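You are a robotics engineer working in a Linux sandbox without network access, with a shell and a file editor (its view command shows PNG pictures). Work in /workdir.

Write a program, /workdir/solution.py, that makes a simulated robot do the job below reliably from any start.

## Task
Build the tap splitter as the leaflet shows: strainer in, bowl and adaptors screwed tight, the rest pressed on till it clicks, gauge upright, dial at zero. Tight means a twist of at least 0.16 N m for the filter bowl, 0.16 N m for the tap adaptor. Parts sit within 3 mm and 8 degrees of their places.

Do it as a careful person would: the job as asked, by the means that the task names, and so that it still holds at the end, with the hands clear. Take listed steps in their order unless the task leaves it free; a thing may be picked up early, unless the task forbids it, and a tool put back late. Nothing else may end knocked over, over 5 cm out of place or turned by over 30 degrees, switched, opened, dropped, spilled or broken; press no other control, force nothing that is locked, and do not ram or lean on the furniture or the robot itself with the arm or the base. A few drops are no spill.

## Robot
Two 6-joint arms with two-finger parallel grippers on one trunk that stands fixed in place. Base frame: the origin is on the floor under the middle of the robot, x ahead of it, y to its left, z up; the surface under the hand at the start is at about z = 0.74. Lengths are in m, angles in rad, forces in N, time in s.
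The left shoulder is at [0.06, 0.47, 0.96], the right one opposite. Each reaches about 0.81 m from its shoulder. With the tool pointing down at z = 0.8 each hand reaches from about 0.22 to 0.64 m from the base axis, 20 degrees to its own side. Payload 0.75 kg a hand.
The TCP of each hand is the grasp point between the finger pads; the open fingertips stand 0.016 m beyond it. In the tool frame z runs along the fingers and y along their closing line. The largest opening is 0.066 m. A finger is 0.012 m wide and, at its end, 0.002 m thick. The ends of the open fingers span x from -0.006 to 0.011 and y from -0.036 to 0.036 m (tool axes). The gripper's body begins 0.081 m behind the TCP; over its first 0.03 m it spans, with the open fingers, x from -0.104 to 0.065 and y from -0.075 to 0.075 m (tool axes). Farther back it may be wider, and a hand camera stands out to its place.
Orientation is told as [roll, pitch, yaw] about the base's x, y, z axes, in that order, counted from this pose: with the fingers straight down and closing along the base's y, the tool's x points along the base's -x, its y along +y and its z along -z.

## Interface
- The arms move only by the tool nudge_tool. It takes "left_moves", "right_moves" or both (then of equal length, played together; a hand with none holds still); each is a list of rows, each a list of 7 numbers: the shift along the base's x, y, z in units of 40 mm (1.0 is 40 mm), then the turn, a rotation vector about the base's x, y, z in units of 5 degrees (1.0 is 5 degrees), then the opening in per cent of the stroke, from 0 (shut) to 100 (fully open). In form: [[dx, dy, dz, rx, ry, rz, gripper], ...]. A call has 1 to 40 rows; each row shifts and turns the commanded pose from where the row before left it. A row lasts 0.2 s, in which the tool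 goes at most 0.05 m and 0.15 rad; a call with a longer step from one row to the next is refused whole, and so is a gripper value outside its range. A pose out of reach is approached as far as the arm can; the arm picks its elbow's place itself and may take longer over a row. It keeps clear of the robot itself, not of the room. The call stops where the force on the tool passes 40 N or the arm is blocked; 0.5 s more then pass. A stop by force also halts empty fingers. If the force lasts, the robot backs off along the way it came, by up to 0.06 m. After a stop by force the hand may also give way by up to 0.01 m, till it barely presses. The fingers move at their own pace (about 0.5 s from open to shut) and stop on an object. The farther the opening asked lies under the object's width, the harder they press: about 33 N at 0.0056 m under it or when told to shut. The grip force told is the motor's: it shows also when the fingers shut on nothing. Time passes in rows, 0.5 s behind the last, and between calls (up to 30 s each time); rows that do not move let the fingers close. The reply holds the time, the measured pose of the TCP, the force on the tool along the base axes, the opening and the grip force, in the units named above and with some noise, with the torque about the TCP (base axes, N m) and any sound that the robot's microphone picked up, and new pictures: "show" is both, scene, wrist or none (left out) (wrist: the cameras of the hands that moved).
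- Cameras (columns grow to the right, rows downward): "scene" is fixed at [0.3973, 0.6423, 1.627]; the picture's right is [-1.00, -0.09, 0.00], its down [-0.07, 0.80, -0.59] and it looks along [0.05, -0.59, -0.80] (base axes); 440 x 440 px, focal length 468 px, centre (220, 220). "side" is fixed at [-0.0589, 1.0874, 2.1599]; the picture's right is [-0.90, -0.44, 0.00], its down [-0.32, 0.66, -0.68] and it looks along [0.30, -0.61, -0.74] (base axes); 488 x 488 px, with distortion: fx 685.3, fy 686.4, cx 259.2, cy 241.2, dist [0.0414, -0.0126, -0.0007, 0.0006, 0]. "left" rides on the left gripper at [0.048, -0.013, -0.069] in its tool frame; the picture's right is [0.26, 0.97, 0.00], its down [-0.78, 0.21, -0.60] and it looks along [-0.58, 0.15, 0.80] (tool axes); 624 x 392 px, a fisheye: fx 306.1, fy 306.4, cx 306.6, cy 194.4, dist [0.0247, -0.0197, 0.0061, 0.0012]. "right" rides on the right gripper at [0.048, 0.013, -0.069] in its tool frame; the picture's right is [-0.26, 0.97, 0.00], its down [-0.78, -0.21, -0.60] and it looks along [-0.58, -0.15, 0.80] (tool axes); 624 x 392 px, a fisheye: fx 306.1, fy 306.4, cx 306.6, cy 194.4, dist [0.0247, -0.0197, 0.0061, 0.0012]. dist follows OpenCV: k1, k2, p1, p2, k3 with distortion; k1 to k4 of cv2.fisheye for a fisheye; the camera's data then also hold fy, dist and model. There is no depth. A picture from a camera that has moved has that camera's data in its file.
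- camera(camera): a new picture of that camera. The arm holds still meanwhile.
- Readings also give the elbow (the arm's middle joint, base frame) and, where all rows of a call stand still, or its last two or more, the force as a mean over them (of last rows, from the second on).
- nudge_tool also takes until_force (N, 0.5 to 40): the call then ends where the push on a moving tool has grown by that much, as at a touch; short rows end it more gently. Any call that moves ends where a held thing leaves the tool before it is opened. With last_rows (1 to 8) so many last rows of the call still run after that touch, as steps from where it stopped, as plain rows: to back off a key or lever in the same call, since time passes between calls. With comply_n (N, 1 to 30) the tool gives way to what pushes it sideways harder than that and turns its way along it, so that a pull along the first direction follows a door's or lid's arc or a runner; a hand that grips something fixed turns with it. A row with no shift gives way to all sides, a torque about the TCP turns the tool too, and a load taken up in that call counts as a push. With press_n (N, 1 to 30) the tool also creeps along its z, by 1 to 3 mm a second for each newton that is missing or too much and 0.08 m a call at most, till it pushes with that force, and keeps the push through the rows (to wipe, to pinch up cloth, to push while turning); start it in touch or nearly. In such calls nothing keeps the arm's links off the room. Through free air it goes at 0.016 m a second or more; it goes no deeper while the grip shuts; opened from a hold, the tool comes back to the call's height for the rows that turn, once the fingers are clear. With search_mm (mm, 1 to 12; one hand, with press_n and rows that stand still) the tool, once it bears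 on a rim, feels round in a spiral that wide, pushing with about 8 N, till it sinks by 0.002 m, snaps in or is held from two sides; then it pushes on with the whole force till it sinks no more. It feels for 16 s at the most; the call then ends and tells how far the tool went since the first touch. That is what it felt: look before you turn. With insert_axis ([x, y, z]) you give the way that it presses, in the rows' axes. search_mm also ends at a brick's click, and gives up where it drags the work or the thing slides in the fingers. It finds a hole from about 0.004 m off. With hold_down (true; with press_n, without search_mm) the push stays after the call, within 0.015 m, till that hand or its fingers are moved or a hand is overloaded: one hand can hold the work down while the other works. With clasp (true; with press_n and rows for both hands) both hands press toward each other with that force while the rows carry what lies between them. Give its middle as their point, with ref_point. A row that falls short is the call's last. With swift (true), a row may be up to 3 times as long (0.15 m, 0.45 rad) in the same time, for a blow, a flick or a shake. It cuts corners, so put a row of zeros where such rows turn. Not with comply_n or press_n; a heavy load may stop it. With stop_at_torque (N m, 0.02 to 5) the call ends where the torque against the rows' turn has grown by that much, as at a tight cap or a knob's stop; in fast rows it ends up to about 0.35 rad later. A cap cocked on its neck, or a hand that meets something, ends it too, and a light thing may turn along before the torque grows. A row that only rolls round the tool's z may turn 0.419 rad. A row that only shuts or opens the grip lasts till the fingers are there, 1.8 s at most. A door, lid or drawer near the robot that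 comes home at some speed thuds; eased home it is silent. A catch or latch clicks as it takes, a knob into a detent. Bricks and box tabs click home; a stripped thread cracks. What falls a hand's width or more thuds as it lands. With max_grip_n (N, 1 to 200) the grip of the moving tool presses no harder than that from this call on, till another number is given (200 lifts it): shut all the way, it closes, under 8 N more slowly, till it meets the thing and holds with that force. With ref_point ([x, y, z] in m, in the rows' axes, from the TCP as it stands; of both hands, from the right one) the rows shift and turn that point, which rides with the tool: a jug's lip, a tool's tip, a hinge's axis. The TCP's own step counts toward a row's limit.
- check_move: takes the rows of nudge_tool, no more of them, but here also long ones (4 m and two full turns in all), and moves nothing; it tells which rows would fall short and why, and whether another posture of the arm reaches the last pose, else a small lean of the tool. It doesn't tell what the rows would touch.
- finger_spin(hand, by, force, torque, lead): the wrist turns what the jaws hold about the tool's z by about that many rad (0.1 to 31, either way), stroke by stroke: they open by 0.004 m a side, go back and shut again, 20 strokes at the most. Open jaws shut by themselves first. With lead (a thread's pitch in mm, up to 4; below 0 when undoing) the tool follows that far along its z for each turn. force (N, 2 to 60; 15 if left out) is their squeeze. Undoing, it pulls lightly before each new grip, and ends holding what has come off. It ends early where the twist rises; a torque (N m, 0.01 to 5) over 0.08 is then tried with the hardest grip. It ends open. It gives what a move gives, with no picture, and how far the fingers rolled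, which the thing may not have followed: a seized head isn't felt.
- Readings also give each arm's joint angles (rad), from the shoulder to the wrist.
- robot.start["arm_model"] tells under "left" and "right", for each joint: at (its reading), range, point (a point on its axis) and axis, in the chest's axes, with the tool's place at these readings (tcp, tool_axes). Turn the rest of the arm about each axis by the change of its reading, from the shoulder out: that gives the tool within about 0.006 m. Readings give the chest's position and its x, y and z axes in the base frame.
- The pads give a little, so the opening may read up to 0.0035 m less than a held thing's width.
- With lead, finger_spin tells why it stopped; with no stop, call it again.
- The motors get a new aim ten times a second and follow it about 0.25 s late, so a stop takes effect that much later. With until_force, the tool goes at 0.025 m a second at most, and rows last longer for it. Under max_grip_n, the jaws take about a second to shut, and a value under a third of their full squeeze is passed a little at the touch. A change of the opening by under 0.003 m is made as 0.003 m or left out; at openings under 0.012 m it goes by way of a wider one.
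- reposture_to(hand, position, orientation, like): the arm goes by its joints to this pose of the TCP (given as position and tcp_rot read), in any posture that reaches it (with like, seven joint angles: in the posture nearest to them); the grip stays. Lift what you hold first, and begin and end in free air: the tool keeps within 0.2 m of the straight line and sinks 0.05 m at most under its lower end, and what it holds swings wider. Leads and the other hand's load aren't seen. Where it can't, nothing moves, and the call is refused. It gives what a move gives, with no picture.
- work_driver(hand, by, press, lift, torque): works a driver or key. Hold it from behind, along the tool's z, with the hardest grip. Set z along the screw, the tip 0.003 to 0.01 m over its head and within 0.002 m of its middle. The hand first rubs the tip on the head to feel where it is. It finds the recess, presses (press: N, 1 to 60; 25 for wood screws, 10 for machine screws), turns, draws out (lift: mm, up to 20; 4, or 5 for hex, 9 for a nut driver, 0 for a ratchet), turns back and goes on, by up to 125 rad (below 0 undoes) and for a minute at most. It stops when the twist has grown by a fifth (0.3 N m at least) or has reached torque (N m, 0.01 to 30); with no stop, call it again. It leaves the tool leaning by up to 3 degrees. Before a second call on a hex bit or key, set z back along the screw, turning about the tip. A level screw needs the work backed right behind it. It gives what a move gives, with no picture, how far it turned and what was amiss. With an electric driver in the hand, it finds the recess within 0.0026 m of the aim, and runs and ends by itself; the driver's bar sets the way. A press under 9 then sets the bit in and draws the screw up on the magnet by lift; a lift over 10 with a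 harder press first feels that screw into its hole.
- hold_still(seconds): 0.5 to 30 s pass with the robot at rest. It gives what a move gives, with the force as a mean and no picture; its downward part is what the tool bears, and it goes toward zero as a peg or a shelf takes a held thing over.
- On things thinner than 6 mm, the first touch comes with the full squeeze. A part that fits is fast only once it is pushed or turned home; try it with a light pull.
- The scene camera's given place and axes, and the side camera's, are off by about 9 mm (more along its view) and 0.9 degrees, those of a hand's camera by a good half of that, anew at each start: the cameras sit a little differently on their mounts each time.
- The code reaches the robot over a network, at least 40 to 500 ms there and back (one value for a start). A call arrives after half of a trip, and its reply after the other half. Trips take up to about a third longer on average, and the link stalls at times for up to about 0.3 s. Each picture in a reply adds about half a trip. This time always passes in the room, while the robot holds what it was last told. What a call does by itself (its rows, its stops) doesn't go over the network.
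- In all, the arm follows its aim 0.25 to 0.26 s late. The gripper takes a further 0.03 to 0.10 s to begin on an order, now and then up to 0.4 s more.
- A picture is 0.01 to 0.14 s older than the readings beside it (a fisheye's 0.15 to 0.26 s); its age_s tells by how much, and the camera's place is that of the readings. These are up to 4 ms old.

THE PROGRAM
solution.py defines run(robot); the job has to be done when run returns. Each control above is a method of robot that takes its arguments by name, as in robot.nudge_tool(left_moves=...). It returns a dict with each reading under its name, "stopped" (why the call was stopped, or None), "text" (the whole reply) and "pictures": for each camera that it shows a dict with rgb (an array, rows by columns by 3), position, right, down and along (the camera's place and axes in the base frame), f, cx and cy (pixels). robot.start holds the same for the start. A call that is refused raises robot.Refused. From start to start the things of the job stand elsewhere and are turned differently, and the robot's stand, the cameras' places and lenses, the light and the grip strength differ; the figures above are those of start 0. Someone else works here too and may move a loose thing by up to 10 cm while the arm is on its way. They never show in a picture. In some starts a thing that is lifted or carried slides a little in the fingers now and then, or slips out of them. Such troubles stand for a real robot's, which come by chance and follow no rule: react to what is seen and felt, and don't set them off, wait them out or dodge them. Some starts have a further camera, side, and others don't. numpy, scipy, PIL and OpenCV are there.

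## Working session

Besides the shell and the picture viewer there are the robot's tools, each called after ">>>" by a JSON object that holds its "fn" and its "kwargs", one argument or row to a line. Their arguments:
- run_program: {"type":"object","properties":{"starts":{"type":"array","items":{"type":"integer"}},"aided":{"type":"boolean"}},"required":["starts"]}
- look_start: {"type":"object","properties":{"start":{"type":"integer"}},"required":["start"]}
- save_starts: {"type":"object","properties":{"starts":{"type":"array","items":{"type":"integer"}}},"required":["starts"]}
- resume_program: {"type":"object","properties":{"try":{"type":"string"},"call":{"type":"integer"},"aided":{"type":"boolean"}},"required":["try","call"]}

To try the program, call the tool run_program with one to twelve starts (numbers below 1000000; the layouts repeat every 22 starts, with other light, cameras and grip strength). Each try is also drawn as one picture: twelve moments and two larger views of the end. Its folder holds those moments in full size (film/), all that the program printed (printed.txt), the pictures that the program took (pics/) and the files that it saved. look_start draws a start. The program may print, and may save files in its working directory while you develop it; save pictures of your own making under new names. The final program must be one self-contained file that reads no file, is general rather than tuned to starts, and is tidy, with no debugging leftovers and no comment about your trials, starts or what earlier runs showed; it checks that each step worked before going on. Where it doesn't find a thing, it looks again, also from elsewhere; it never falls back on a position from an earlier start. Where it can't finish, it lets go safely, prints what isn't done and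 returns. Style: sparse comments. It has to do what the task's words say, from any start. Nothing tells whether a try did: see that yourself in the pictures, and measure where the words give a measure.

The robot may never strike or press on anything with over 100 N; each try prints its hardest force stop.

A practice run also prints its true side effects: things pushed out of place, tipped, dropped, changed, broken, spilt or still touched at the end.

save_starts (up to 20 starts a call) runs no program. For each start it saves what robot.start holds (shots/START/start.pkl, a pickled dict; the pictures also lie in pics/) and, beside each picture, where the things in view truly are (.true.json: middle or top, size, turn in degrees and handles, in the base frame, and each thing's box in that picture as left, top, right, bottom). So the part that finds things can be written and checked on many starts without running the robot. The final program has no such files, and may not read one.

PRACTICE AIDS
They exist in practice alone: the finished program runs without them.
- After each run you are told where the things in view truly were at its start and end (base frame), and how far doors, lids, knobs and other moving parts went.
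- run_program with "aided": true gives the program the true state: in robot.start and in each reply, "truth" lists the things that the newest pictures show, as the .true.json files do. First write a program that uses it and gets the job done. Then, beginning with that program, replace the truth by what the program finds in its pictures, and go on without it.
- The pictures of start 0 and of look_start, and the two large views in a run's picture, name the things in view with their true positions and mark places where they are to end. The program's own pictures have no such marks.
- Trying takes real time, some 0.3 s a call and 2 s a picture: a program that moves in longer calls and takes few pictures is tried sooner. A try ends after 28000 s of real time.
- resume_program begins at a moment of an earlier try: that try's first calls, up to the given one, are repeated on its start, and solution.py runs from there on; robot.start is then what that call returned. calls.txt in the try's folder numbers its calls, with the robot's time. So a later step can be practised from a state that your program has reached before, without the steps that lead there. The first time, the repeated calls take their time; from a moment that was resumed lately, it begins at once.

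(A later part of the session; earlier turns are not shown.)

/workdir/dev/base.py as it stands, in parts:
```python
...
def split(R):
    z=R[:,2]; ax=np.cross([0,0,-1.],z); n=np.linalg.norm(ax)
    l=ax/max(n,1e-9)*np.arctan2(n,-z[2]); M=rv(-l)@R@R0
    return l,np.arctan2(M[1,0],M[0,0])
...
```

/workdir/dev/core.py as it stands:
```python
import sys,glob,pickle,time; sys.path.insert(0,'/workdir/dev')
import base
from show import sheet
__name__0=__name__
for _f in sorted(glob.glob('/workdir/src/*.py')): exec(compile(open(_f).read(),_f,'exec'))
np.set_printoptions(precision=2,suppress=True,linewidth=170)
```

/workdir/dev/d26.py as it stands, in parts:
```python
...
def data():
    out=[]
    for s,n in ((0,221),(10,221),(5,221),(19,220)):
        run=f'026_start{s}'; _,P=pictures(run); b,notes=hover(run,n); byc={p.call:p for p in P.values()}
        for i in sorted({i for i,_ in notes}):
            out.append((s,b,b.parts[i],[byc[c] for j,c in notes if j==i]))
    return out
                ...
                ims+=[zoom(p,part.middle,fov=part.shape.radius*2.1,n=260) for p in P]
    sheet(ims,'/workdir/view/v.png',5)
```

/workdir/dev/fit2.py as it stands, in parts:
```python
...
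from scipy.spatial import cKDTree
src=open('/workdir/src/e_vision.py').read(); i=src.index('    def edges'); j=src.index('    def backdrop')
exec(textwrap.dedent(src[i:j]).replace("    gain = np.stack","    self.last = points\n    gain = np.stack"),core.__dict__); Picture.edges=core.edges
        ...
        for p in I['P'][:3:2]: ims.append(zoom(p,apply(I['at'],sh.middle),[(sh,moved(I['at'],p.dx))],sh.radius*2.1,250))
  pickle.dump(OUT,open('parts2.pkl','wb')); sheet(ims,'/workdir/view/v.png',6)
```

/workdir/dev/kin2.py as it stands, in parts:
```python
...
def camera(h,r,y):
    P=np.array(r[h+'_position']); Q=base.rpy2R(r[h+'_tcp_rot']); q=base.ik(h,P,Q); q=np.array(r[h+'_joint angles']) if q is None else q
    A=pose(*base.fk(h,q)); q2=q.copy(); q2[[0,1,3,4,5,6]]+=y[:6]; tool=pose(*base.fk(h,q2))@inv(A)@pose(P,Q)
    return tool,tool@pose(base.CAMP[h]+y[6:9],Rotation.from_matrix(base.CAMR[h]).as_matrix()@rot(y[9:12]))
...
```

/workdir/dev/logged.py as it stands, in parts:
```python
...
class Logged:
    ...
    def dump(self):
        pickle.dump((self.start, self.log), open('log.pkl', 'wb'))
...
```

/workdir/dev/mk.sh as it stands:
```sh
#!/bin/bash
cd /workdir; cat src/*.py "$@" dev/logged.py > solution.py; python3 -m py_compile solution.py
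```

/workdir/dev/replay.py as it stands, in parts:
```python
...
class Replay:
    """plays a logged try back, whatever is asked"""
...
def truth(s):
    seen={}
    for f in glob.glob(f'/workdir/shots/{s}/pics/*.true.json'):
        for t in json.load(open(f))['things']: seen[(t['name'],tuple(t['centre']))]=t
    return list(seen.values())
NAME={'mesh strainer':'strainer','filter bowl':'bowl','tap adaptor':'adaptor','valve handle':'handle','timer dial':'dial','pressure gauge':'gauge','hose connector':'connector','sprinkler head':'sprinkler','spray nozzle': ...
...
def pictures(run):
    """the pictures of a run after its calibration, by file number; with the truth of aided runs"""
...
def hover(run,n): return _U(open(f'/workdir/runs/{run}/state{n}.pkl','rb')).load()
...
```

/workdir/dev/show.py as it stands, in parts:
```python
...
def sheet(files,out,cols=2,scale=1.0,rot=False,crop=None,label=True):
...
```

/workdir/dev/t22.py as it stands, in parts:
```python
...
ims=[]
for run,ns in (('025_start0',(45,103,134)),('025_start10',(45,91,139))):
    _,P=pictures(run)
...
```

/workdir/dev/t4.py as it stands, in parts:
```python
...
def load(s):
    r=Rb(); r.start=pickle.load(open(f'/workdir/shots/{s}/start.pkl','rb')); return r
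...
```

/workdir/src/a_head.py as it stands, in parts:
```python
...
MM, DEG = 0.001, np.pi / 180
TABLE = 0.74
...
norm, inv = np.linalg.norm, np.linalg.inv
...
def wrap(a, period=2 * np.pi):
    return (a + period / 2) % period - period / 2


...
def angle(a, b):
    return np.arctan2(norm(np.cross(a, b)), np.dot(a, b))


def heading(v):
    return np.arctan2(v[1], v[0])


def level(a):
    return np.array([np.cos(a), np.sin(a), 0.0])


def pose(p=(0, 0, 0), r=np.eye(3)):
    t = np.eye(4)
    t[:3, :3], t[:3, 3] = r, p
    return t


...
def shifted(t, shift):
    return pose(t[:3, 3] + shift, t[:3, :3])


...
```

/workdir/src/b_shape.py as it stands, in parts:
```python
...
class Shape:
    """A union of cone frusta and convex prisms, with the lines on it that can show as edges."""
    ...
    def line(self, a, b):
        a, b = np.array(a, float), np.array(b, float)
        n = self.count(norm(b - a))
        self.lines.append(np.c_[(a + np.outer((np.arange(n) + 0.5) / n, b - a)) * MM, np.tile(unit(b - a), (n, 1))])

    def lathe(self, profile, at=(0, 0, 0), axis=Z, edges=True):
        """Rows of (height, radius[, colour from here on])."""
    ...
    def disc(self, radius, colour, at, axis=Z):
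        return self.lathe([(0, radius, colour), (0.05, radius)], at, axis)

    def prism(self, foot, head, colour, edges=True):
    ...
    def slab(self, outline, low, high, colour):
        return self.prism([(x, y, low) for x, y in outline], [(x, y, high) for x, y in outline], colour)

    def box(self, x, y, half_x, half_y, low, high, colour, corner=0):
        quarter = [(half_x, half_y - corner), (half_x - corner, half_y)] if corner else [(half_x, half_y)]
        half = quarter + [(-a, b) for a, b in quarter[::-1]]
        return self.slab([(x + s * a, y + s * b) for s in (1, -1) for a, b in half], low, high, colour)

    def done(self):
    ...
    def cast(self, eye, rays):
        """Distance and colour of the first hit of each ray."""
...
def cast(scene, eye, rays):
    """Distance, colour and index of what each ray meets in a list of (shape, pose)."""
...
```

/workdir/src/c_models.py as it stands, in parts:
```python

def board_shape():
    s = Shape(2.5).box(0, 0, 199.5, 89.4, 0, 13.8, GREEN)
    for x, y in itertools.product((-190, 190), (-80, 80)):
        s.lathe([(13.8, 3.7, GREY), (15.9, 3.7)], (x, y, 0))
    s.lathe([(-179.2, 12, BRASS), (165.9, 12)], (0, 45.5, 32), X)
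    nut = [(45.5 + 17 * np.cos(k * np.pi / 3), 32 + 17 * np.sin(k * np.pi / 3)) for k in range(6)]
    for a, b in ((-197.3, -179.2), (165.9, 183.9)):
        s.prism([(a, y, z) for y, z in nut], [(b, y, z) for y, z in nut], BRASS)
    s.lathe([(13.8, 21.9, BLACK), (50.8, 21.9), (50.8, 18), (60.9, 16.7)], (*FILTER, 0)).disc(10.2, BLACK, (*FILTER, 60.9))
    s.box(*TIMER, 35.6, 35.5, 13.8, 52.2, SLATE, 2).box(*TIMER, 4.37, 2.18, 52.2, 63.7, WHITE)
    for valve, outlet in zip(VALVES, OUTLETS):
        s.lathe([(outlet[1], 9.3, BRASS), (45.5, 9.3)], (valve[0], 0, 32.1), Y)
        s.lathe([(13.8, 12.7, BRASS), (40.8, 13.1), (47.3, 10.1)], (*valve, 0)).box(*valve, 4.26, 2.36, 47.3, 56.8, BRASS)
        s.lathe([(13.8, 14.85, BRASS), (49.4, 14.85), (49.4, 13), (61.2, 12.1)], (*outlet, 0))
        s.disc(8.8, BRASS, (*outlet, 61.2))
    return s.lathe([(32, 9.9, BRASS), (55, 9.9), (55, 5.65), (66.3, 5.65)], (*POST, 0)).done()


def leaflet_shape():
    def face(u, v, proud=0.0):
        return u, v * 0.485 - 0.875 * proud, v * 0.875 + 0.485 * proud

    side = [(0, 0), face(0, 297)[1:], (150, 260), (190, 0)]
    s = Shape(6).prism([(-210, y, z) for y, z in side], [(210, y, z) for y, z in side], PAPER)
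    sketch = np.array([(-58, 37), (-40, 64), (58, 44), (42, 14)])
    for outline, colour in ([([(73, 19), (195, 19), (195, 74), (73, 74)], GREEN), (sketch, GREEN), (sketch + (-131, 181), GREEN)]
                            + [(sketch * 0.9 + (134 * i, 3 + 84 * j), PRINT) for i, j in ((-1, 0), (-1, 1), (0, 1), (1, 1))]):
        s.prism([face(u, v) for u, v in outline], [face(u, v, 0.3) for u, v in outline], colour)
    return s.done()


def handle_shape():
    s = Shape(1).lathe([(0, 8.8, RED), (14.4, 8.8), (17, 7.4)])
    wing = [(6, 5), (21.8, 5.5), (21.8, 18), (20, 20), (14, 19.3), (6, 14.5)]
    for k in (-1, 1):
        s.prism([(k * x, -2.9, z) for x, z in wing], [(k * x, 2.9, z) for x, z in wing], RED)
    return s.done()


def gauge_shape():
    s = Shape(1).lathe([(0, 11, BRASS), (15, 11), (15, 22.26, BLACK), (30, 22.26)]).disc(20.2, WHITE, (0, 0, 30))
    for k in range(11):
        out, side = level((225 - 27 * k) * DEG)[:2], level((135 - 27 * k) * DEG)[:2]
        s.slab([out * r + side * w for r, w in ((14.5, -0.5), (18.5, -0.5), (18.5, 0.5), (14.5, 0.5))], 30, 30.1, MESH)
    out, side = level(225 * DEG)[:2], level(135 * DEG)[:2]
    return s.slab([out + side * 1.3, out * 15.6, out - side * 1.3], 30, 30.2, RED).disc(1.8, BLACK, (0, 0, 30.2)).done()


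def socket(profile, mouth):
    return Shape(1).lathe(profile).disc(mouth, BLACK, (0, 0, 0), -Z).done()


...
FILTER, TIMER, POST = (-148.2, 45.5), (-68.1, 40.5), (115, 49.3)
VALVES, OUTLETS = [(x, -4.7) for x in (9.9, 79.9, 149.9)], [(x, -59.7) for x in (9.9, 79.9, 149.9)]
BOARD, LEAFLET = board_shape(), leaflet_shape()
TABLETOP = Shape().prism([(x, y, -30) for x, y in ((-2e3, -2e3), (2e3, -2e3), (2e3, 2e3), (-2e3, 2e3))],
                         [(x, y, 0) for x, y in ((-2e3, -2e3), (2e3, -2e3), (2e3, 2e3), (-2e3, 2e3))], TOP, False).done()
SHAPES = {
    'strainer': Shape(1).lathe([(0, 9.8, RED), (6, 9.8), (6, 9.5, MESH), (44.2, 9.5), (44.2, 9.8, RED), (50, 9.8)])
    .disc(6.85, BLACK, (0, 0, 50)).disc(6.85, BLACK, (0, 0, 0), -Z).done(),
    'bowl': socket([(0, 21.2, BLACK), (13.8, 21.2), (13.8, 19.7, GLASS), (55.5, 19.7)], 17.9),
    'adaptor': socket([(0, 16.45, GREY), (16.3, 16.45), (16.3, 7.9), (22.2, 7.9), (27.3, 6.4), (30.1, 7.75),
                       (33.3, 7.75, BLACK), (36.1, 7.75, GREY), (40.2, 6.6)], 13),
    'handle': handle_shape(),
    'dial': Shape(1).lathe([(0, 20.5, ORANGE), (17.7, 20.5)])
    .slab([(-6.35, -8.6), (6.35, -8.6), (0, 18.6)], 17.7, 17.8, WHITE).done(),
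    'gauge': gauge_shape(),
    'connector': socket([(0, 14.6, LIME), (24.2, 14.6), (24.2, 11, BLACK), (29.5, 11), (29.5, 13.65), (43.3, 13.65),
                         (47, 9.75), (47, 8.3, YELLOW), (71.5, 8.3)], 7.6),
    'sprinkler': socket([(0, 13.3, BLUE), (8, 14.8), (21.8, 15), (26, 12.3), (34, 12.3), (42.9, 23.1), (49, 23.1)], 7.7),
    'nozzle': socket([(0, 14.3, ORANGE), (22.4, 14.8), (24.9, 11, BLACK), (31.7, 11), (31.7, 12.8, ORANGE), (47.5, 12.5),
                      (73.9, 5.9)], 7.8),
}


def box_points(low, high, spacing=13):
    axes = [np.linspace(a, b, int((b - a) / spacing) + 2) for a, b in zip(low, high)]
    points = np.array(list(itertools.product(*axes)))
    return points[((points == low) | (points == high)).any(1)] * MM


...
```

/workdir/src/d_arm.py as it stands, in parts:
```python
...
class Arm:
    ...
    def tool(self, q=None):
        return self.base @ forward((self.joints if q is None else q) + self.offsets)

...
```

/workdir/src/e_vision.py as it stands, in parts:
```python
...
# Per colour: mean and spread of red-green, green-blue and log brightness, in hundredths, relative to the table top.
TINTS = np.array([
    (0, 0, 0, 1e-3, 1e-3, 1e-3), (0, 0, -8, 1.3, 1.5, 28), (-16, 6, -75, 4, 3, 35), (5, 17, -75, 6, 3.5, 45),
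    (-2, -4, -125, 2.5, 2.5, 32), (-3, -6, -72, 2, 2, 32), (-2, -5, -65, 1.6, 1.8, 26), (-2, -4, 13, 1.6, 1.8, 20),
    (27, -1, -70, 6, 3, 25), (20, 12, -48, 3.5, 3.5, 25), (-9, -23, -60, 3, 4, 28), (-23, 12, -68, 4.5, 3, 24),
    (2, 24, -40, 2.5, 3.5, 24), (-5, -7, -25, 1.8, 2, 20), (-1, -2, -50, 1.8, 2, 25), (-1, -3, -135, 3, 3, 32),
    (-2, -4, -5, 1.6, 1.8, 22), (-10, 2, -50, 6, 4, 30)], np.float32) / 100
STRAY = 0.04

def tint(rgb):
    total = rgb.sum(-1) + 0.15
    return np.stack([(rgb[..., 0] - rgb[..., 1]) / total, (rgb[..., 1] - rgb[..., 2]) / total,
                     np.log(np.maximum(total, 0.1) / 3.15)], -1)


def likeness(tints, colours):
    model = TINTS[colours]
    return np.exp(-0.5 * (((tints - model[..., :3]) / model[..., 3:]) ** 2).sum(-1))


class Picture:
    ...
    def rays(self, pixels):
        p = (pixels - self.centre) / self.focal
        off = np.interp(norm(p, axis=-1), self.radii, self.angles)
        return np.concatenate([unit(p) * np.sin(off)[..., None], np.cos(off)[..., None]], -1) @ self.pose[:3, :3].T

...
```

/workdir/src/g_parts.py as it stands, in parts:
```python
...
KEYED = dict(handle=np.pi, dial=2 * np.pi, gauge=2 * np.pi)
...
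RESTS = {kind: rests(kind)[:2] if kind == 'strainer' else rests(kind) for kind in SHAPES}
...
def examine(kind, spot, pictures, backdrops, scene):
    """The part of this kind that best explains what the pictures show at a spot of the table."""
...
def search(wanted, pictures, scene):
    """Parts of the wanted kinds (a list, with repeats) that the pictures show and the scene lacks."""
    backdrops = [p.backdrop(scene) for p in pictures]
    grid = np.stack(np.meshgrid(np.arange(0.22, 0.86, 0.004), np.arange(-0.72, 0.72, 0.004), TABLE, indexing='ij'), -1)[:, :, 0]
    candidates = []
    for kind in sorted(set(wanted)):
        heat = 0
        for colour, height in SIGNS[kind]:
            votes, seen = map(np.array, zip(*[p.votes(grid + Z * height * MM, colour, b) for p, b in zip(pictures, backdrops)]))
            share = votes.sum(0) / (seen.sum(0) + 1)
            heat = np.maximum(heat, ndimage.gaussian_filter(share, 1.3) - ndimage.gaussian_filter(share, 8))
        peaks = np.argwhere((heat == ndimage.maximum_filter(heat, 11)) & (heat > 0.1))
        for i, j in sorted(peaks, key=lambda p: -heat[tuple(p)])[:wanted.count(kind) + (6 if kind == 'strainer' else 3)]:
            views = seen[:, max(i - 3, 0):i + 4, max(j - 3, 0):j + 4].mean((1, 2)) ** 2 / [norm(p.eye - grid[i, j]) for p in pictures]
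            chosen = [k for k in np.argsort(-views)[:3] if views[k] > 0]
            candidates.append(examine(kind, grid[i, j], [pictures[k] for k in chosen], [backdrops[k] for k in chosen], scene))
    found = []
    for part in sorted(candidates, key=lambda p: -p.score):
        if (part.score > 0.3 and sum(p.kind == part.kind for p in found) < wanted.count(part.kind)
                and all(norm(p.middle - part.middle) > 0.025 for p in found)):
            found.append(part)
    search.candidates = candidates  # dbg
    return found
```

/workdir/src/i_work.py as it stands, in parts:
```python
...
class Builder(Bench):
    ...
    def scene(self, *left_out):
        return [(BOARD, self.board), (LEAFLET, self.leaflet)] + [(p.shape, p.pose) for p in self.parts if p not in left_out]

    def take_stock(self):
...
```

```bash
cd /workdir; python3 - <<'E'
import re
s=open('src/c_models.py').read()
i=s.index('def board_shape'); j=s.index('def leaflet_shape')
s=s[:i]+'''def board_shape():
    s = Shape(2.5).box(0, 0, 199.5, 89.4, 0, 16, GREEN)
    for x, y in itertools.product((-190, 190), (-80, 80)):
        s.lathe([(16, 3.7, GREY), (18.1, 3.7)], (x, y, 0))
    s.lathe([(-179.2, 12, BRASS), (165.9, 12)], (0, 45.5, 34.2), X)
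    nut = [(45.5 + 17 * np.cos(k * np.pi / 3), 34.2 + 17 * np.sin(k * np.pi / 3)) for k in range(6)]
    for a, b in ((-197.3, -179.2), (165.9, 183.9)):
        s.prism([(a, y, z) for y, z in nut], [(b, y, z) for y, z in nut], BRASS)
    s.lathe([(16, 21.9, BLACK), (53, 21.9), (53, 18), (63.1, 16.7)], (*FILTER, 0)).disc(10.2, BLACK, (*FILTER, 63.1))
    s.box(*TIMER, 35.6, 35.5, 16, 54.4, SLATE, 2).box(*TIMER, 4.37, 2.18, 54.4, 65.9, WHITE)
    for valve, outlet in zip(VALVES, OUTLETS):
        s.lathe([(outlet[1], 9.3, BRASS), (45.5, 9.3)], (valve[0], 0, 34.3), Y)
        s.lathe([(16, 12.7, BRASS), (43, 13.1), (49.5, 10.1)], (*valve, 0)).box(*valve, 4.26, 2.36, 49.5, 59, BRASS)
        s.lathe([(16, 14.85, BRASS), (51.6, 14.85), (51.6, 13), (63.4, 12.1)], (*outlet, 0))
        s.disc(8.8, BRASS, (*outlet, 63.4))
    return s.lathe([(34, 9.9, BRASS), (57.2, 9.9), (57.2, 5.65), (68.5, 5.65)], (*POST, 0)).done()


'''+s[j:]
i=s.index('def handle_shape'); j=s.index('def socket')
s=s[:i]+'''def handle_shape():
    s = Shape(1).lathe([(0, 8.9, RED), (14, 8.9), (16.1, 7)])
    wing = [(6, 1), (21.8, 1), (21.8, 17.6), (19, 20.8), (11.5, 20.8), (6, 15)]
    for k in (-1, 1):
        s.prism([(k * x, -2.75, z) for x, z in wing], [(k * x, 2.75, z) for x, z in wing], RED)
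    return s.done()


def gauge_shape():
    s = Shape(1).lathe([(0, 10.8, BRASS), (14.6, 10.8), (14.6, 22.1, BLACK), (29.5, 22.1)]).disc(19.9, WHITE, (0, 0, 29.5))
    for k in range(11):
        out, side = level((225 - 27 * k) * DEG)[:2], level((135 - 27 * k) * DEG)[:2]
        s.slab([out * r + side * w for r, w in ((14.4, -0.5), (18.5, -0.5), (18.5, 0.5), (14.4, 0.5))], 29.5, 29.6, MESH)
    out, side = level(225 * DEG)[:2], level(135 * DEG)[:2]
    return s.slab([out + side * 1.3, out * 15.5, out - side * 1.3], 29.5, 29.7, RED).disc(1.9, BLACK, (0, 0, 29.7)).done()


'''+s[j:]
i=s.index("SHAPES = {"); j=s.index('def box_points')
s=s[:i]+'''SHAPES = {
    'strainer': Shape(1).lathe([(0, 9.7, RED), (6, 9.7), (6, 9.5, MESH), (44, 9.5), (44, 9.7, RED), (50, 9.7)])
    .disc(6.85, BLACK, (0, 0, 50)).disc(6.85, BLACK, (0, 0, 0), -Z).done(),
    'bowl': socket([(0, 21.7, BLACK), (14, 21.7), (14, 20.3, GLASS), (53.5, 20.3), (56.2, 17.7)], 17.9),
    'adaptor': socket([(0, 16.4, GREY), (16, 16.4), (18, 14.5), (18, 7.8), (23.6, 7.8), (27.3, 6.1), (30, 7.7),
                       (33.2, 7.7, BLACK), (36, 7.7, GREY), (38.3, 7.7), (40, 6.4)], 13),
    'handle': handle_shape(),
    'dial': Shape(1).lathe([(0, 20.9, ORANGE), (14.9, 20.9), (17.8, 19.6)])
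    .slab([(-6.2, -8.1), (6.2, -8.1), (0, 18.65)], 17.8, 18.3, WHITE).done(),
    'gauge': gauge_shape(),
    'connector': socket([(0, 14.9, LIME), (22, 14.9), (24.8, 13), (24.8, 11.2, BLACK), (29.5, 11.2), (29.5, 12.3),
                         (31.5, 13.8), (43.7, 13.8), (47.8, 9.9), (47.8, 8.5, YELLOW), (72, 8.5)], 7.9),
    'sprinkler': socket([(0, 14.9, BLUE), (22.3, 14.9), (25.8, 13), (25.8, 9.9), (33.3, 9.9), (42.3, 23.1), (48.4, 23.1)], 7.9),
    'nozzle': socket([(0, 14.9, ORANGE), (22, 14.9), (24.8, 13), (24.8, 11.2, BLACK), (31.6, 11.2), (31.6, 13, ORANGE),
                      (45.4, 13), (73.9, 6)], 7.9),
}


'''+s[j:]
open('src/c_models.py','w').write(s)
E
cd dev; cat > t24.py <<'E'
from d26 import *
import matplotlib; matplotlib.use('Agg'); import matplotlib.pyplot as plt
D=data(); F=pickle.load(open('parts2.pkl','rb')); S=collections.defaultdict(list)
def gather(p,items,only=None):
    px=np.stack(np.meshgrid(*[np.arange(0,n,2) for n in p.size]),-1)
    d,c,o=cast([(p.fingers,p.tool)]+items,p.eye,p.rays(px).reshape(-1,3)); c=c.reshape(px.shape[:2]); o=o.reshape(c.shape); d=d.reshape(c.shape)
    ok=(ndimage.minimum_filter(c,5)==ndimage.maximum_filter(c,5))&(d<.3)&(norm(px-p.centre,axis=-1)<300)
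    if only: ok&=o==only
    for k in np.unique(c[ok]):
        v=p.rgb[::2,::2][ok&(c==k)]; S[k].append(v[np.random.permutation(len(v))[:150]])
for s,b,part,P in D:
    at=[a for ss,a,_ in F[part.kind][1] if ss==s][0]
    for p in P: gather(p,[(part.shape,at),(TABLETOP,pose((0,0,TABLE-.002))),(BOARD,shifted(b.board,-Z*.0022))]+b.scene(part)[1:])
for run,ns in (('025_start0',(45,103,134)),('025_start10',(45,91,139))):
    _,P=pictures(run)
    for n in ns:
        b,(part,move,grasp,seat,step)=hover(run,n); p=[q for q in P.values() if q.call==n][0]
        for _ in range(4): gather(p,[(part.shape,p.tool@grasp),(TABLETOP,pose((0,0,TABLE-.002))),(BOARD,shifted(b.board,-Z*.0022))]+b.scene(part)[1:])
S={k:np.concatenate(v) for k,v in S.items()}; pickle.dump(S,open('col.pkl','wb'))
names='NOTHING TOP GREEN BRASS BLACK SLATE GREY WHITE RED ORANGE BLUE LIME YELLOW GLASS MESH FINGER PAPER PRINT'.split()
fig,ax=plt.subplots(4,4,figsize=(14,11)); ax=ax.ravel()
for k in range(1,17):
    if k not in S: continue
    t=tint(S[k])*100; a=ax[k-1]; t=t[np.random.permutation(len(t))[:3000]]; m=TINTS[k]*100
    a.plot(t[:,2],t[:,0],'r.',t[:,2],t[:,1],'b.',ms=1.5); a.set_title('%s %.2f'%(names[k],likeness(t/100,k).mean()),fontsize=9); a.set_xlim(-230,80)
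    for j in (0,1): a.errorbar(m[2],m[j],m[3+j],m[5],'k')
plt.tight_layout(); plt.savefig('/workdir/view/v.png',dpi=90)
E
python3 t24.py
```

```text
Traceback (most recent call last):
  File "/workdir/dev/t24.py", line 2, in <module>
    import matplotlib; matplotlib.use('Agg'); import matplotlib.pyplot as plt
    ^^^^^^^^^^^^^^^^^
ModuleNotFoundError: No module named 'matplotlib'
```

```bash
cd /workdir/dev; python3 - <<'E'
s=open('t24.py').read()
s=s.replace("import matplotlib; matplotlib.use('Agg'); import matplotlib.pyplot as plt\n","")
s=s[:s.index("fig,ax")]+'''ims=[]
for k in range(1,17):
    if k not in S: continue
    t=tint(S[k])*100; t=t[np.random.permutation(len(t))[:4000]]; m=TINTS[k]*100; im=np.full((260,310,3),255,np.uint8)
    f=lambda l,c:(int(l+230),int(130-c*3))
    cv2.line(im,f(-230,0),f(80,0),(200,200,200)); cv2.line(im,f(0,-50),f(0,50),(200,200,200))
    for j,col in ((0,(0,0,255)),(1,(255,0,0))):
        im[np.clip(130-t[:,j]*3,0,259).astype(int),np.clip(t[:,2]+230,0,309).astype(int)]=col
    for j in (0,1): cv2.ellipse(im,f(m[2],m[j]),(int(m[5]*1.5),int(m[3+j]*4.5)),0,0,360,(0,0,0))
    cv2.putText(im,'%s %.2f'%(names[k],likeness(t/100,k).mean()),(3,14),0,.5,(0,0,0)); ims.append(im)
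sheet(ims,'/workdir/view/v.png',4)
'''
open('t24.py','w').write(s)
E
python3 t24.py
```

```text
(no output)
```

View /workdir/view/v.png

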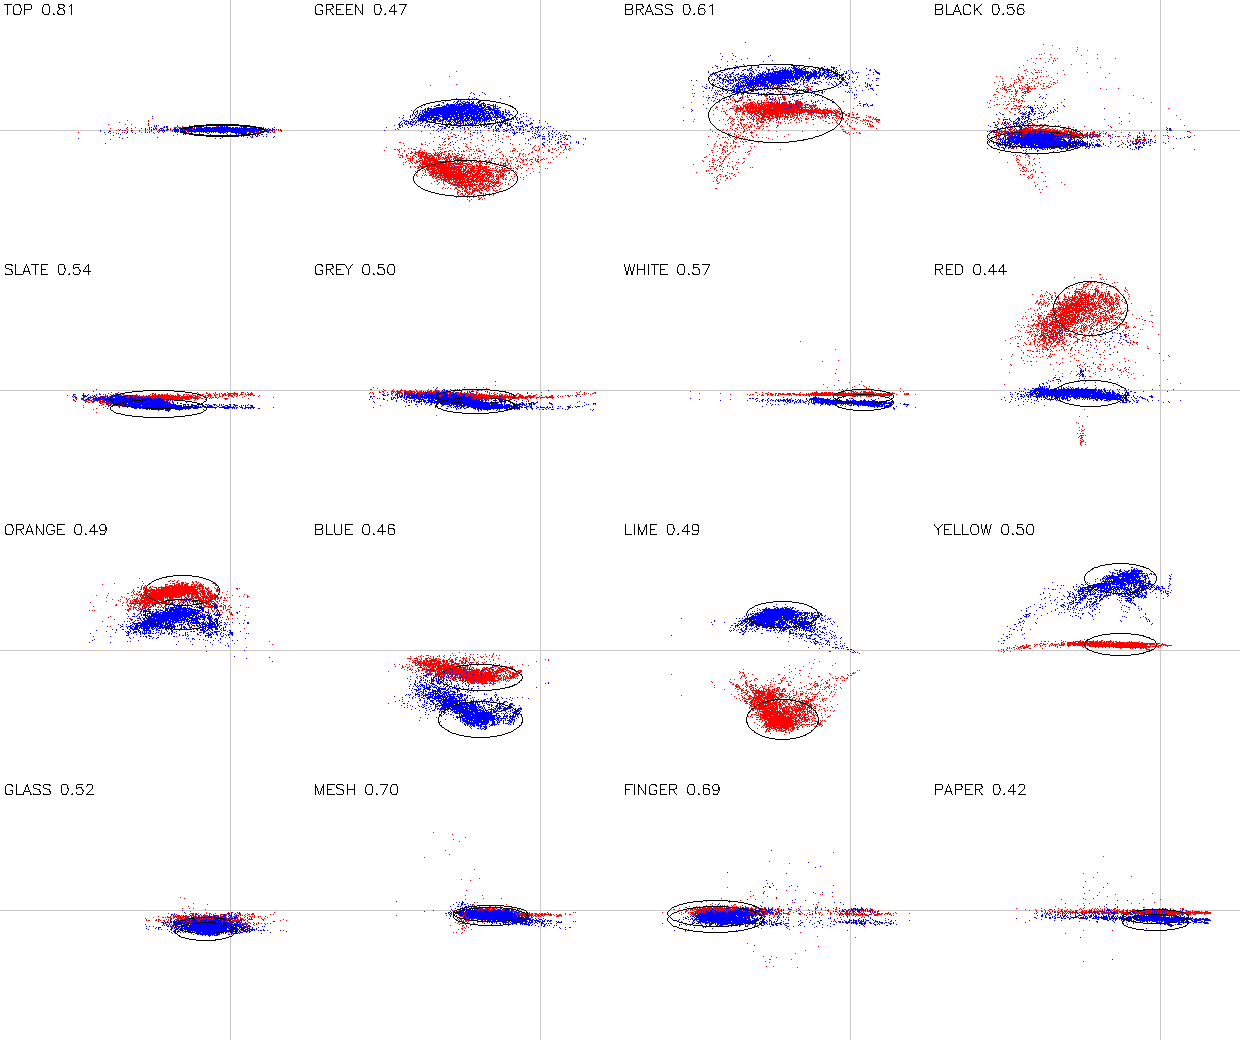

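```bash
cd /workdir; python3 - <<'E'
s=open('src/e_vision.py').read()
i=s.index('TINTS = np.array'); j=s.index('STRAY')
s=s[:i]+'''TINTS = np.array([
    (0, 0, 0, 1e-3, 1e-3, 1e-3), (0, 0, -12, 1.3, 1.5, 32), (-16, 6, -72, 4, 3, 40), (6, 17, -70, 5.5, 3.5, 48),
    (-2, -4, -120, 2.5, 2.5, 35), (-3, -6, -75, 2, 2, 42), (-2, -5, -67, 1.6, 1.8, 32), (-2, -4, 5, 1.6, 1.8, 28),
    (27, -1, -72, 6, 3, 38), (20, 12, -48, 3.5, 3.5, 34), (-9, -23, -60, 3, 4, 38), (-22, 11, -68, 5, 3, 30),
    (2, 23, -40, 2.5, 3.8, 34), (-4.5, -6, -25, 1.9, 2.1, 24), (-1, -2, -50, 1.8, 2, 25), (-1, -3, -130, 3, 3, 34),
    (-1.5, -3.5, -10, 1.6, 1.8, 35), (-10, 2, -50, 6, 4, 30)], np.float32) / 100
'''+s[j:]
s=s.replace('''    model = TINTS[colours]
    return np.exp(-0.5 * (((tints - model[..., :3]) / model[..., 3:]) ** 2).sum(-1))''','''    """How well tints fit these colours, which fade in the shade."""
    model = TINTS[colours]
    shade = tints[..., 2:] - model[..., 2:3]
    hue = (tints[..., :2] - model[..., :2] * np.clip(1 + 0.7 * shade, 0.3, 1)) / model[..., 3:5]
    return np.exp(-0.5 * ((hue ** 2).sum(-1) + (shade[..., 0] / model[..., 5]) ** 2))''')
open('src/e_vision.py','w').write(s)
E
cat dev/t18.py; nproc; cd dev; python3 - <<'E'
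from replay import *
for s in (0,5,10,19):
    for t in truth(s):
        if t['name'] not in NAME: print(s,t['name'],t['centre'],t['size'],t['yaw'])
E
```

```text
from replay import *
for s in (2,3,4,5,7,9,10,11,13,14,19,21):
    b=state(f'021_start{s}'); T=[t for t in truth(s) if t['name'] in NAME]; D=[]; bad=[]
    for t in T:
        c=[p for p in b.parts if p.kind==NAME[t['name']] and norm(p.middle-t['centre'])<.03]
        if not c: bad.append(('MISSING',t['name'],t['centre'])); continue
        p=c[0]; D.append((p.middle-t['centre'])*1e3)
        tilt=angle(p.pose[:3,2],Z)/DEG
        if abs(tilt-t['tilt'])>6: bad.append((p.kind,round(tilt),t['tilt']))
        if p.kind in KEYED and abs(wrap(heading(p.pose[:3,0])-t['yaw']*DEG,KEYED[p.kind]))>4*DEG: bad.append((p.kind,'yaw',round(heading(p.pose[:3,0])/DEG),t['yaw']))
    D=np.array(D); print(s,D.mean(0),abs(D-D.mean(0)).max(0),b.board[:2,3]*1e3,round(heading(b.board[:3,0])/DEG,1),(b.leaflet[:2,3]*1e3).round(),bad)
2
5 leaflet [0.742, -0.092, 0.873] [0.42, 0.193, 0.265] -103.0
```

```bash
cd /workdir/dev; cat > t25.py <<'E'
from replay import *
from multiprocessing import Pool
def one(run):
    s=int(run.split('start')[1]); b=Builder(Replay(run)); b.take_stock()
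    T=[t for t in truth(s) if t['name'] in NAME]; D=[]; bad=[]
    for t in T:
        c=[p for p in b.parts if p.kind==NAME[t['name']] and norm(p.middle-t['centre'])<.03]
        if not c: bad.append(('MISSING',t['name'],t['centre'])); continue
        p=c[0]; D.append((p.middle-t['centre'])*1e3)
        tilt=angle(p.pose[:3,2],Z)/DEG
        if abs(tilt-t['tilt'])>6: bad.append((p.kind,round(tilt),t['tilt']))
        if p.kind in KEYED and abs(wrap(heading(p.pose[:3,0])-t['yaw']*DEG,KEYED[p.kind]))>4*DEG: bad.append((p.kind,'yaw',round(heading(p.pose[:3,0])/DEG),t['yaw']))
    false=max([c for c in search.candidates if not any(NAME[t['name']]==c.kind and norm(c.middle-t['centre'])<.03 for t in T)],key=lambda c:c.score)
    low=min(b.parts,key=lambda p:p.score)
    D=np.array(D); return ' '.join(map(str,(s,D.mean(0),abs(D-D.mean(0)).max(0),sum(x[1] for x in b.sightings),'low',low.kind,round(low.score,2),'false',false.kind,round(false.score,2),bad)))
if __name__=='__main__':
    for r in Pool(2).imap(one,[f'021_start{s}' for s in (2,3,4,5,7,9,10,11,13,14,19,21)]): print(r,flush=True)
E
OMP_NUM_THREADS=1 OPENBLAS_NUM_THREADS=1 python3 t25.py
```

```text
2 [1.67 4.66 0.51] [4.07 1.95 1.72] 13 low strainer 0.36 false dial 0.43 []
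3 [-0.06 -1.72  0.81] [2.03 1.06 0.97] 13 low strainer 0.37 false dial 0.37 []
4 [-6.26  4.78  0.86] [3.42 3.19 1.29] 13 low strainer 0.45 false dial 0.42 []
5 [-3.12  0.78  0.8 ] [1.67 1.85 1.35] 12 low strainer 0.39 false dial 0.34 []
7 [1.81 9.81 0.73] [6.86 4.2  1.33] 13 low strainer 0.4 false dial 0.48 [('gauge', 'yaw', 179, 174.0)]
9 [ 1.09 -8.2   0.48] [6.43 3.01 1.59] 12 low strainer 0.36 false adaptor 0.35 []
10 [-4.31 -2.76  0.58] [2.17 1.39 1.63] 13 low strainer 0.38 false dial 0.4 []
11 [-0.29  8.99  0.86] [6.02 3.31 0.84] 13 low strainer 0.33 false adaptor 0.35 []
13 [ 0.34 -3.11  0.81] [1.46 1.87 1.47] 13 low strainer 0.46 false dial 0.4 []
14 [-2.31  3.18  0.72] [2.93 1.75 1.72] 13 low strainer 0.34 false dial 0.42 [('gauge', 'yaw', -99, -104.0)]
19 [-1.38 -2.37  0.44] [1.44 1.22 1.31] 13 low strainer 0.33 false dial 0.39 []multiprocessing.pool.RemoteTraceback: 
"""
Traceback (most recent call last):
  File "/workdir/dev/t25.py", line 4, in one
    s=int(run.split('start')[1]); b=Builder(Replay(run)); b.take_stock()
                                                          ~~~~~~~~~~~~^^
  File "/workdir/src/i_work.py", line 31, in take_stock
    self.parts = search([kind for kind, n in COUNTS.items() for _ in range(n)], pictures, [GROUND] + self.scene())
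                 ~~~~~~^^^^^^^^^^^^^^^^^^^^^^^^^^^^^^^^^^^^^^^^^^^^^^^^^^^^^^^^^^^^^^^^^^^^^^^^^^^^^^^^^^^^^^^^^^^
  File "/workdir/src/g_parts.py", line 84, in search
    candidates.append(examine(kind, grid[i, j], [pictures[k] for k in chosen], [backdrops[k] for k in chosen], scene))
                      ~~~~~~~^^^^^^^^^^^^^^^^^^^^^^^^^^^^^^^^^^^^^^^^^^^^^^^^^^^^^^^^^^^^^^^^^^^^^^^^^^^^^^^^^^^^^^^^
  File "/workdir/src/g_parts.py", line 66, in examine
    for at in scan(shape, poses, pictures, backdrops, 0.018, 10)[:3]), key=lambda p: p.score)
              ~~~~^^^^^^^^^^^^^^^^^^^^^^^^^^^^^^^^^^^^^^^^^^^^^^
  File "/workdir/src/e_vision.py", line 156, in scan
    support, area = sum(p.evidence(shape, at, b, shifts, grid) for p, b in zip(pictures, backdrops))
    ^^^^^^^^^^^^^
TypeError: cannot unpack non-iterable int object
"""

The above exception was the direct cause of the following exception:

Traceback (most recent call last):
  File "/workdir/dev/t25.py", line 17, in <module>
    for r in Pool(2).imap(one,[f'021_start{s}' for s in (2,3,4,5,7,9,10,11,13,14,19,21)]): print(r,flush=True)
             ~~~~~~~~~~~~^^^^^^^^^^^^^^^^^^^^^^^^^^^^^^^^^^^^^^^^^^^^^^^^^^^^^^^^^^^^^^^^
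TypeError: cannot unpack non-iterable int object
```

```bash
cd /workdir; python3 - <<'E'
s=open('src/g_parts.py').read()
s=s.replace('''            candidates.append(examine(kind, grid[i, j], [pictures[k] for k in chosen], [backdrops[k] for k in chosen], scene))
''','''            if chosen:
                candidates.append(examine(kind, grid[i, j], [pictures[k] for k in chosen], [backdrops[k] for k in chosen], scene))
''').replace("part.score > 0.3 and","part.score > 0.25 and")
open('src/g_parts.py','w').write(s)
E
cat > dev/x11.py <<'E'
def run(robot):
    hand = 'right' if robot.start['right_opening'] < .05 and robot.start['right_position'][2] < .85 else 'left'
    def show(r):
        t = robot.camera(camera=hand).get('truth', [])
        print(r['time_s'], r[hand + '_position'], r[hand + '_tcp_rot'], r[hand + '_contact_force'], r.get('heard'), r['stopped'], [l for l in r['text'].split('\n') if not l.startswith(('left', 'right', 'time', 'chest'))],
              [(x['centre'], x['yaw'], x['tilt']) for x in t if x['centre'][2] > .79 and x['name'] in ('pressure gauge', 'valve handle', 'timer dial')])
    show(robot.start)
    still = {hand + '_moves': [[0] * 7] * 4}
    show(robot.nudge_tool(**still, press_n=15, search_mm=4, insert_axis=[0, 0, -1]))
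    show(robot.nudge_tool(**still, press_n=25, insert_axis=[0, 0, -1]))
    show(robot.nudge_tool(**still))
E
dev/mk.sh dev/x11.py; sed -n '104,110p' runs/025_start0/calls.txt;  sed -n '45,52p' runs/025_start10/calls.txt; grep -A7 "checkpoint 45" runs/025_start10/printed.txt | cut -c1-80
```

```text
104 217.8 s nudge_tool
105 219.5 s nudge_tool
106 221.1 s nudge_tool
107 222.7 s nudge_tool
108 223.9 s nudge_tool
109 225.1 s nudge_tool
110 226.2 s nudge_tool
45 116.4 s camera
46 118.6 s nudge_tool
47 120.3 s nudge_tool
48 122.0 s nudge_tool
49 123.9 s nudge_tool
50 125.3 s nudge_tool
51 126.6 s nudge_tool
52 127.9 s nudge_tool
checkpoint 45
   settle [-1.8 -0.1 -3.5  0.   0.3 -0.2]
   settle [ 0.2  0.3 -3.4  0.5  0.2 -0.2]
   settle [-1.4 -0.2 -3.8  0.1  0.2  0.2]
   settle [-0.9  2.7  1.   0.4  0.1  0.2]
   touch [ 0.6  1.8 11.   0.3  0.2  0.1] [-20.5, 19.2, 5.4] [0.06, 0.0, 0.03] 0.
   push 5 [ 0.9  1.7 11.   0.1  0.1  0.1] [-10.4, 9.2, 6.2] [0.07, 0.13, -0.01] 
   push 10 [ 1.   1.5 10.9  0.   0.2  0.1] [6.3, -5.3, 14.5] [0.21, 0.25, -0.05]
```

>>> {"fn": "resume_program", "kwargs": {
  "try": "025_start0",
  "call": 108,
  "aided": true
}}

```text
start 0: the program ran to its end; ended at 232 s after 7 calls; force stops 0; side effects: ts gauge is still touched; picture: runs/027_start0/film.png
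truly, at the start (base frame, m): mesh strainer middle [0.278, 0.171, 0.765], turned -138.0 degrees; filter bowl middle [0.509, 0.266, 0.762], turned 129.0 degrees; tap adaptor middle [0.399, -0.141, 0.754], turned 8.0 degrees; tap adaptor middle [0.619, -0.219, 0.754], turned -152.0 degrees; tap adaptor middle [0.412, -0.459, 0.754], turned -61.0 degrees; valve handle middle [0.65, 0.376, 0.75], turned -132.0 degrees; valve handle middle [0.407, 0.236, 0.75], turned -118.0 degrees; valve handle middle [0.469, 0.337, 0.75], turned -176.0 degrees; timer dial middle [0.586, 0.262, 0.749], turned -3.0 degrees; pressure gauge middle [0.583, 0.342, 0.755], turned -9.0 degrees; hose connector middle [0.544, -0.466, 0.754], turned 16.0 degrees; sprinkler head middle [0.6, -0.343, 0.764], turned -8.0 degrees; spray nozzle middle [0.388, -0.311, 0.754], turned 97.0 degrees
truly, at the end (base frame, m): mesh strainer middle [0.278, 0.171, 0.765], turned -138.0 degrees; filter bowl middle [0.509, 0.266, 0.762], turned 129.0 degrees; tap adaptor middle [0.399, -0.141, 0.754], turned 8.0 degrees; tap adaptor middle [0.619, -0.219, 0.754], turned -152.0 degrees; tap adaptor middle [0.412, -0.459, 0.754], turned -61.0 degrees; valve handle middle [0.65, 0.376, 0.75], turned -132.0 degrees; valve handle middle [0.505, 0.01, 0.8], turned -86.0 degrees; valve handle middle [0.282, -0.055, 0.75], turned -35.0 degrees; timer dial middle [0.586, 0.262, 0.749], turned -3.0 degrees; pressure gauge middle [0.559, -0.095, 0.811], turned -90.0 degrees; hose connector middle [0.544, -0.466, 0.754], turned 16.0 degrees; sprinkler head middle [0.6, -0.343, 0.764], turned -8.0 degrees; spray nozzle middle [0.388, -0.311, 0.754], turned 97.0 degrees; leaflet middle [0.802, 0.095, 0.873], turned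 -101.0 degrees
223.9 [0.5581, -0.1064, 0.835] [-0.012, 0.225, -2.949] [4.7, 3.8, 7.2] None None [] [([0.505, 0.01, 0.8], -86.0, 0), ([0.561, -0.095, 0.823], -90.0, 4)]
   [2] stopped in row 4 (right hand): it sank and bears again, or is held from two sides; the commanded pose is now the measured one []
229.1 [0.5561, -0.1071, 0.8227] [-0.021, 0.258, -2.955] [5.6, 4.5, 4.7] None stopped in row 4 (right hand): it sank and bears again, or is held from two sides; the commanded pose is now the measured one ['the right tool went since the first touch: [-0.0029, -0.0007, -0.0119]', 'stopped in row 4 (right hand): it sank and bears again, or is held from two sides; the commanded pose is now the measured one'] [([0.505, 0.01, 0.8], -86.0, 0), ([0.559, -0.095, 0.812], -90.0, 2)]
   [4] None ['heard: snap']
230.6 [0.5569, -0.1076, 0.821] [-0.024, 0.272, -2.953] [-5.8, -3.2, 19.5] snap None ['heard: snap'] [([0.505, 0.01, 0.8], -86.0, 0), ([0.559, -0.095, 0.811], -90.0, 0)]
232.1 [0.5569, -0.1076, 0.821] [-0.024, 0.272, -2.953] [-6.3, -3.5, 20.0] None None [] [([0.505, 0.01, 0.8], -86.0, 0), ([0.559, -0.095, 0.811], -90.0, 0)]
cpu 0
```

```bash
cd /workdir/dev; cat t20.py t13.py | cut -c1-240; python3 -c "
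import pickle; L=pickle.load(open('layouts.pkl','rb')); print(type(L),len(L)); print(L[0] if isinstance(L,list) else list(L.items())[0])" | cut -c1-700; python3 -c "
from replay import *
for k,v in RESTS.items(): print(k,[round(angle(r[:3,2],Z)/DEG) for r in v])"
```

```text
from replay import *
core.HIGHEST[1]=1.21; core.LOWEST[4]=0.15; core.LOWEST[2]=.5
rng=np.random.default_rng(0)
def limiting(arm,q,op,scene):
    tools,f=arm.tool(q),finger_points(op); own=np.r_[f,BODY*[1,-arm.side,1]]; P=apply(tools,own)
    g=np.array([P[:,2]-TABLE]+[s.distance(apply(inv(a),P),.05) for s,a in scene]); out=[]
    for name,sl in (('finger',slice(0,len(f))),('body',slice(len(f),None))):
        k,i=np.unravel_index(g[:,sl].argmin(),g[:,sl].shape); out.append((name,int(k),(own[sl][i]*1e3).round().tolist(),float(round(g[:,sl].min()*1e3,1))))
    return out
for s,kind,xy in [(2,'handle',(.62,.03)),(13,'handle',(.62,-.07)),(11,'handle',(.61,-.11))]:
    b=state(f'021_start{s}')
    part=min(b.parts,key=lambda p:norm(p.middle[:2]-xy)); print(s,kind,apply(inv(b.board),part.middle)*1e3); scene=b.scene(part)
    for mode,p,op,pad,turn in [('grip',(17,0,16),.016,12,0),('grip',(-17,0,16),.016,12,0),('len',(0,0,16),.054,12,90),('hub',(0,0,13),.028,12,0),('poke',(0,0,19),0,15,None),('poke',(25,0,12),0,15,None),('poke',(-25,0,12),0,15,None)]:
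      best=(-1,)
      for arm in b.arms:
        R=Rotation.random(60000,random_state=1).as_matrix()
        for it in range(3):
            tools=np.tile(np.eye(4),(len(R),1,1)); tools[:,:3,:3]=R; tools[:,:3,3]=apply(part.pose,np.array(p)*MM); tools=tools@pose((-.0036,0,-pad*MM))
            q=arm.solve(tools); ok=(leeway(q)>0)&(R[:,2,2]<-.4)
            if turn is not None: ok&=abs(R[:,:,1]@(part.pose@spin(2,turn*DEG))[:3,1])>np.cos(35*DEG)
            idx=np.flatnonzero(ok)
            if turn is not None: idx=idx[[part.shape.distance(apply(inv(part.pose)@tools[i],finger_points(op)),.01).min()>.001 for i in idx]]
            if not len(idx): break
            gap=np.concatenate([clearance(arm,q[idx[k:k+100]],op,scene) for k in range(0,len(idx),100)])
            i=idx[gap.argmax()]
            if gap.max()>best[0]: best=(gap.max(),arm.hand,'gap %.1f'%(gap.max()*1e3),'lean',round(angle(tools[i,:3,2],-Z)/DEG),'side',float(round(tools[i,2,1],2)),q[i],limiting(arm,q[i],op,scene))
            top=R[idx[np.argsort(-gap)[:10]]]; R=Rotation.from_rotvec(rng.normal(0,.08/(it+1),(500,3))).as_matrix()@np.resize(top,(500,3,3))
      print('   ',mode,p,*best[1:])
from replay import *
STEPS=([('strainer',FILTER,50),('bowl',FILTER,51)]+[('adaptor',o,49.5) for o in OUTLETS]+[('handle',v,47.5) for v in VALVES]+[('gauge',POST,55),('dial',TIMER,52.5)]+[(k,o,66) for k,o in zip(('connector','sprinkler','nozzle'),OUTLETS)])
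for s in sys.argv[1:]:
    b=state(f'021_start{s}' if s!='0' else '015_start0'); done=[]
    print('start',s,b.board[1,3].round(3))
    for kind,xy,z in STEPS:
        c=[p for p in b.parts if p.kind==kind and p not in done]
        if not c: continue
        part=c[0]; seat=b.board@pose(np.r_[xy,z]*MM); t0=time.time()
        total,moves=plan(b.arms,part,seat,b.scene(part))
        at=part.pose; txt=''
        for m in moves:
            txt+=' | %s %d->%d h%d %s'%(m.arm.hand[0],angle((at@m.grasp)[:3,2],-Z)/DEG,angle(m.tool[:3,2],-Z)/DEG,round(apply(m.grasp,PAD)[2]*1e3),'' if m.final else apply(m.place,part.shape.middle)[:2]); at=m.place
        print('  ',kind.ljust(9),part.middle[:2],'%.1f'%total,txt,'%.1fs'%(time.time()-t0))
        part.pose=seat; done.append(part)
<class 'dict'> 22
(0, ([(np.float64(0.7405381952713692), array([[ 0.05245359,  0.99856941,  0.01038059,  0.51839855],
       [-0.99843802,  0.05264128, -0.01871955,  0.03572573],
       [-0.01923922, -0.00938247,  0.99977088,  0.73722381],
       [ 0.        ,  0.        ,  0.        ,  1.        ]])), (np.float64(0.7052437098802635), array([[-0.00251223,  0.99825147,  0.05905669,  0.49351456],
       [-0.99980877, -0.00365269,  0.01921124,  0.00418802],
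       [ 0.01939336, -0.05899713,  0.99806975,  0.72717043],
       [ 0.        ,  0.        ,  0.        ,  1.        ]]))], [{'name': 'mesh strainer', 'centre': [0.278, 0.171, 0.765], 'size': [0.02, 0.02, 0.05], 'yaw': -138.0, 'tilt': 0, 'foot_top_z': [0.74, 0.79], 'box': [302, -65, 328, -37]}, {'name': 'filter bowl', 'centre': [0.509, 0.266, 0.762], 'size': [0.043, 0.043, 0.056], 'yaw': 129.0, 'tilt': 90, 'foot_top_z': [0.74, 0.783], 'box': [322, 151, 378, 200]}, {'name': 'tap adaptor', 'centre': [0.399, -0.141, 0.754], 'size': [0.033, 0.033, 0.04], 'yaw': 8.0, 'tilt': 112, 'foot_top_z': [0.731, 0.777], 'box': [24, 22, 67, 72]}, {'name': 'tap adaptor', 'centre': [0.619, -0.218, 0.754], 'size': [0.033, 0.033, 0.04], 'yaw': -152.0, 'tilt': 112, 'foot
strainer [0, 90]
bowl [0, 92, 180]
adaptor [0, 111, 180]
handle [0, 90, 132, 180]
dial [0, 90, 180]
gauge [0, 52, 180]
connector [0, 93, 180]
sprinkler [0, 79, 180]
nozzle [0, 95, 180]
```

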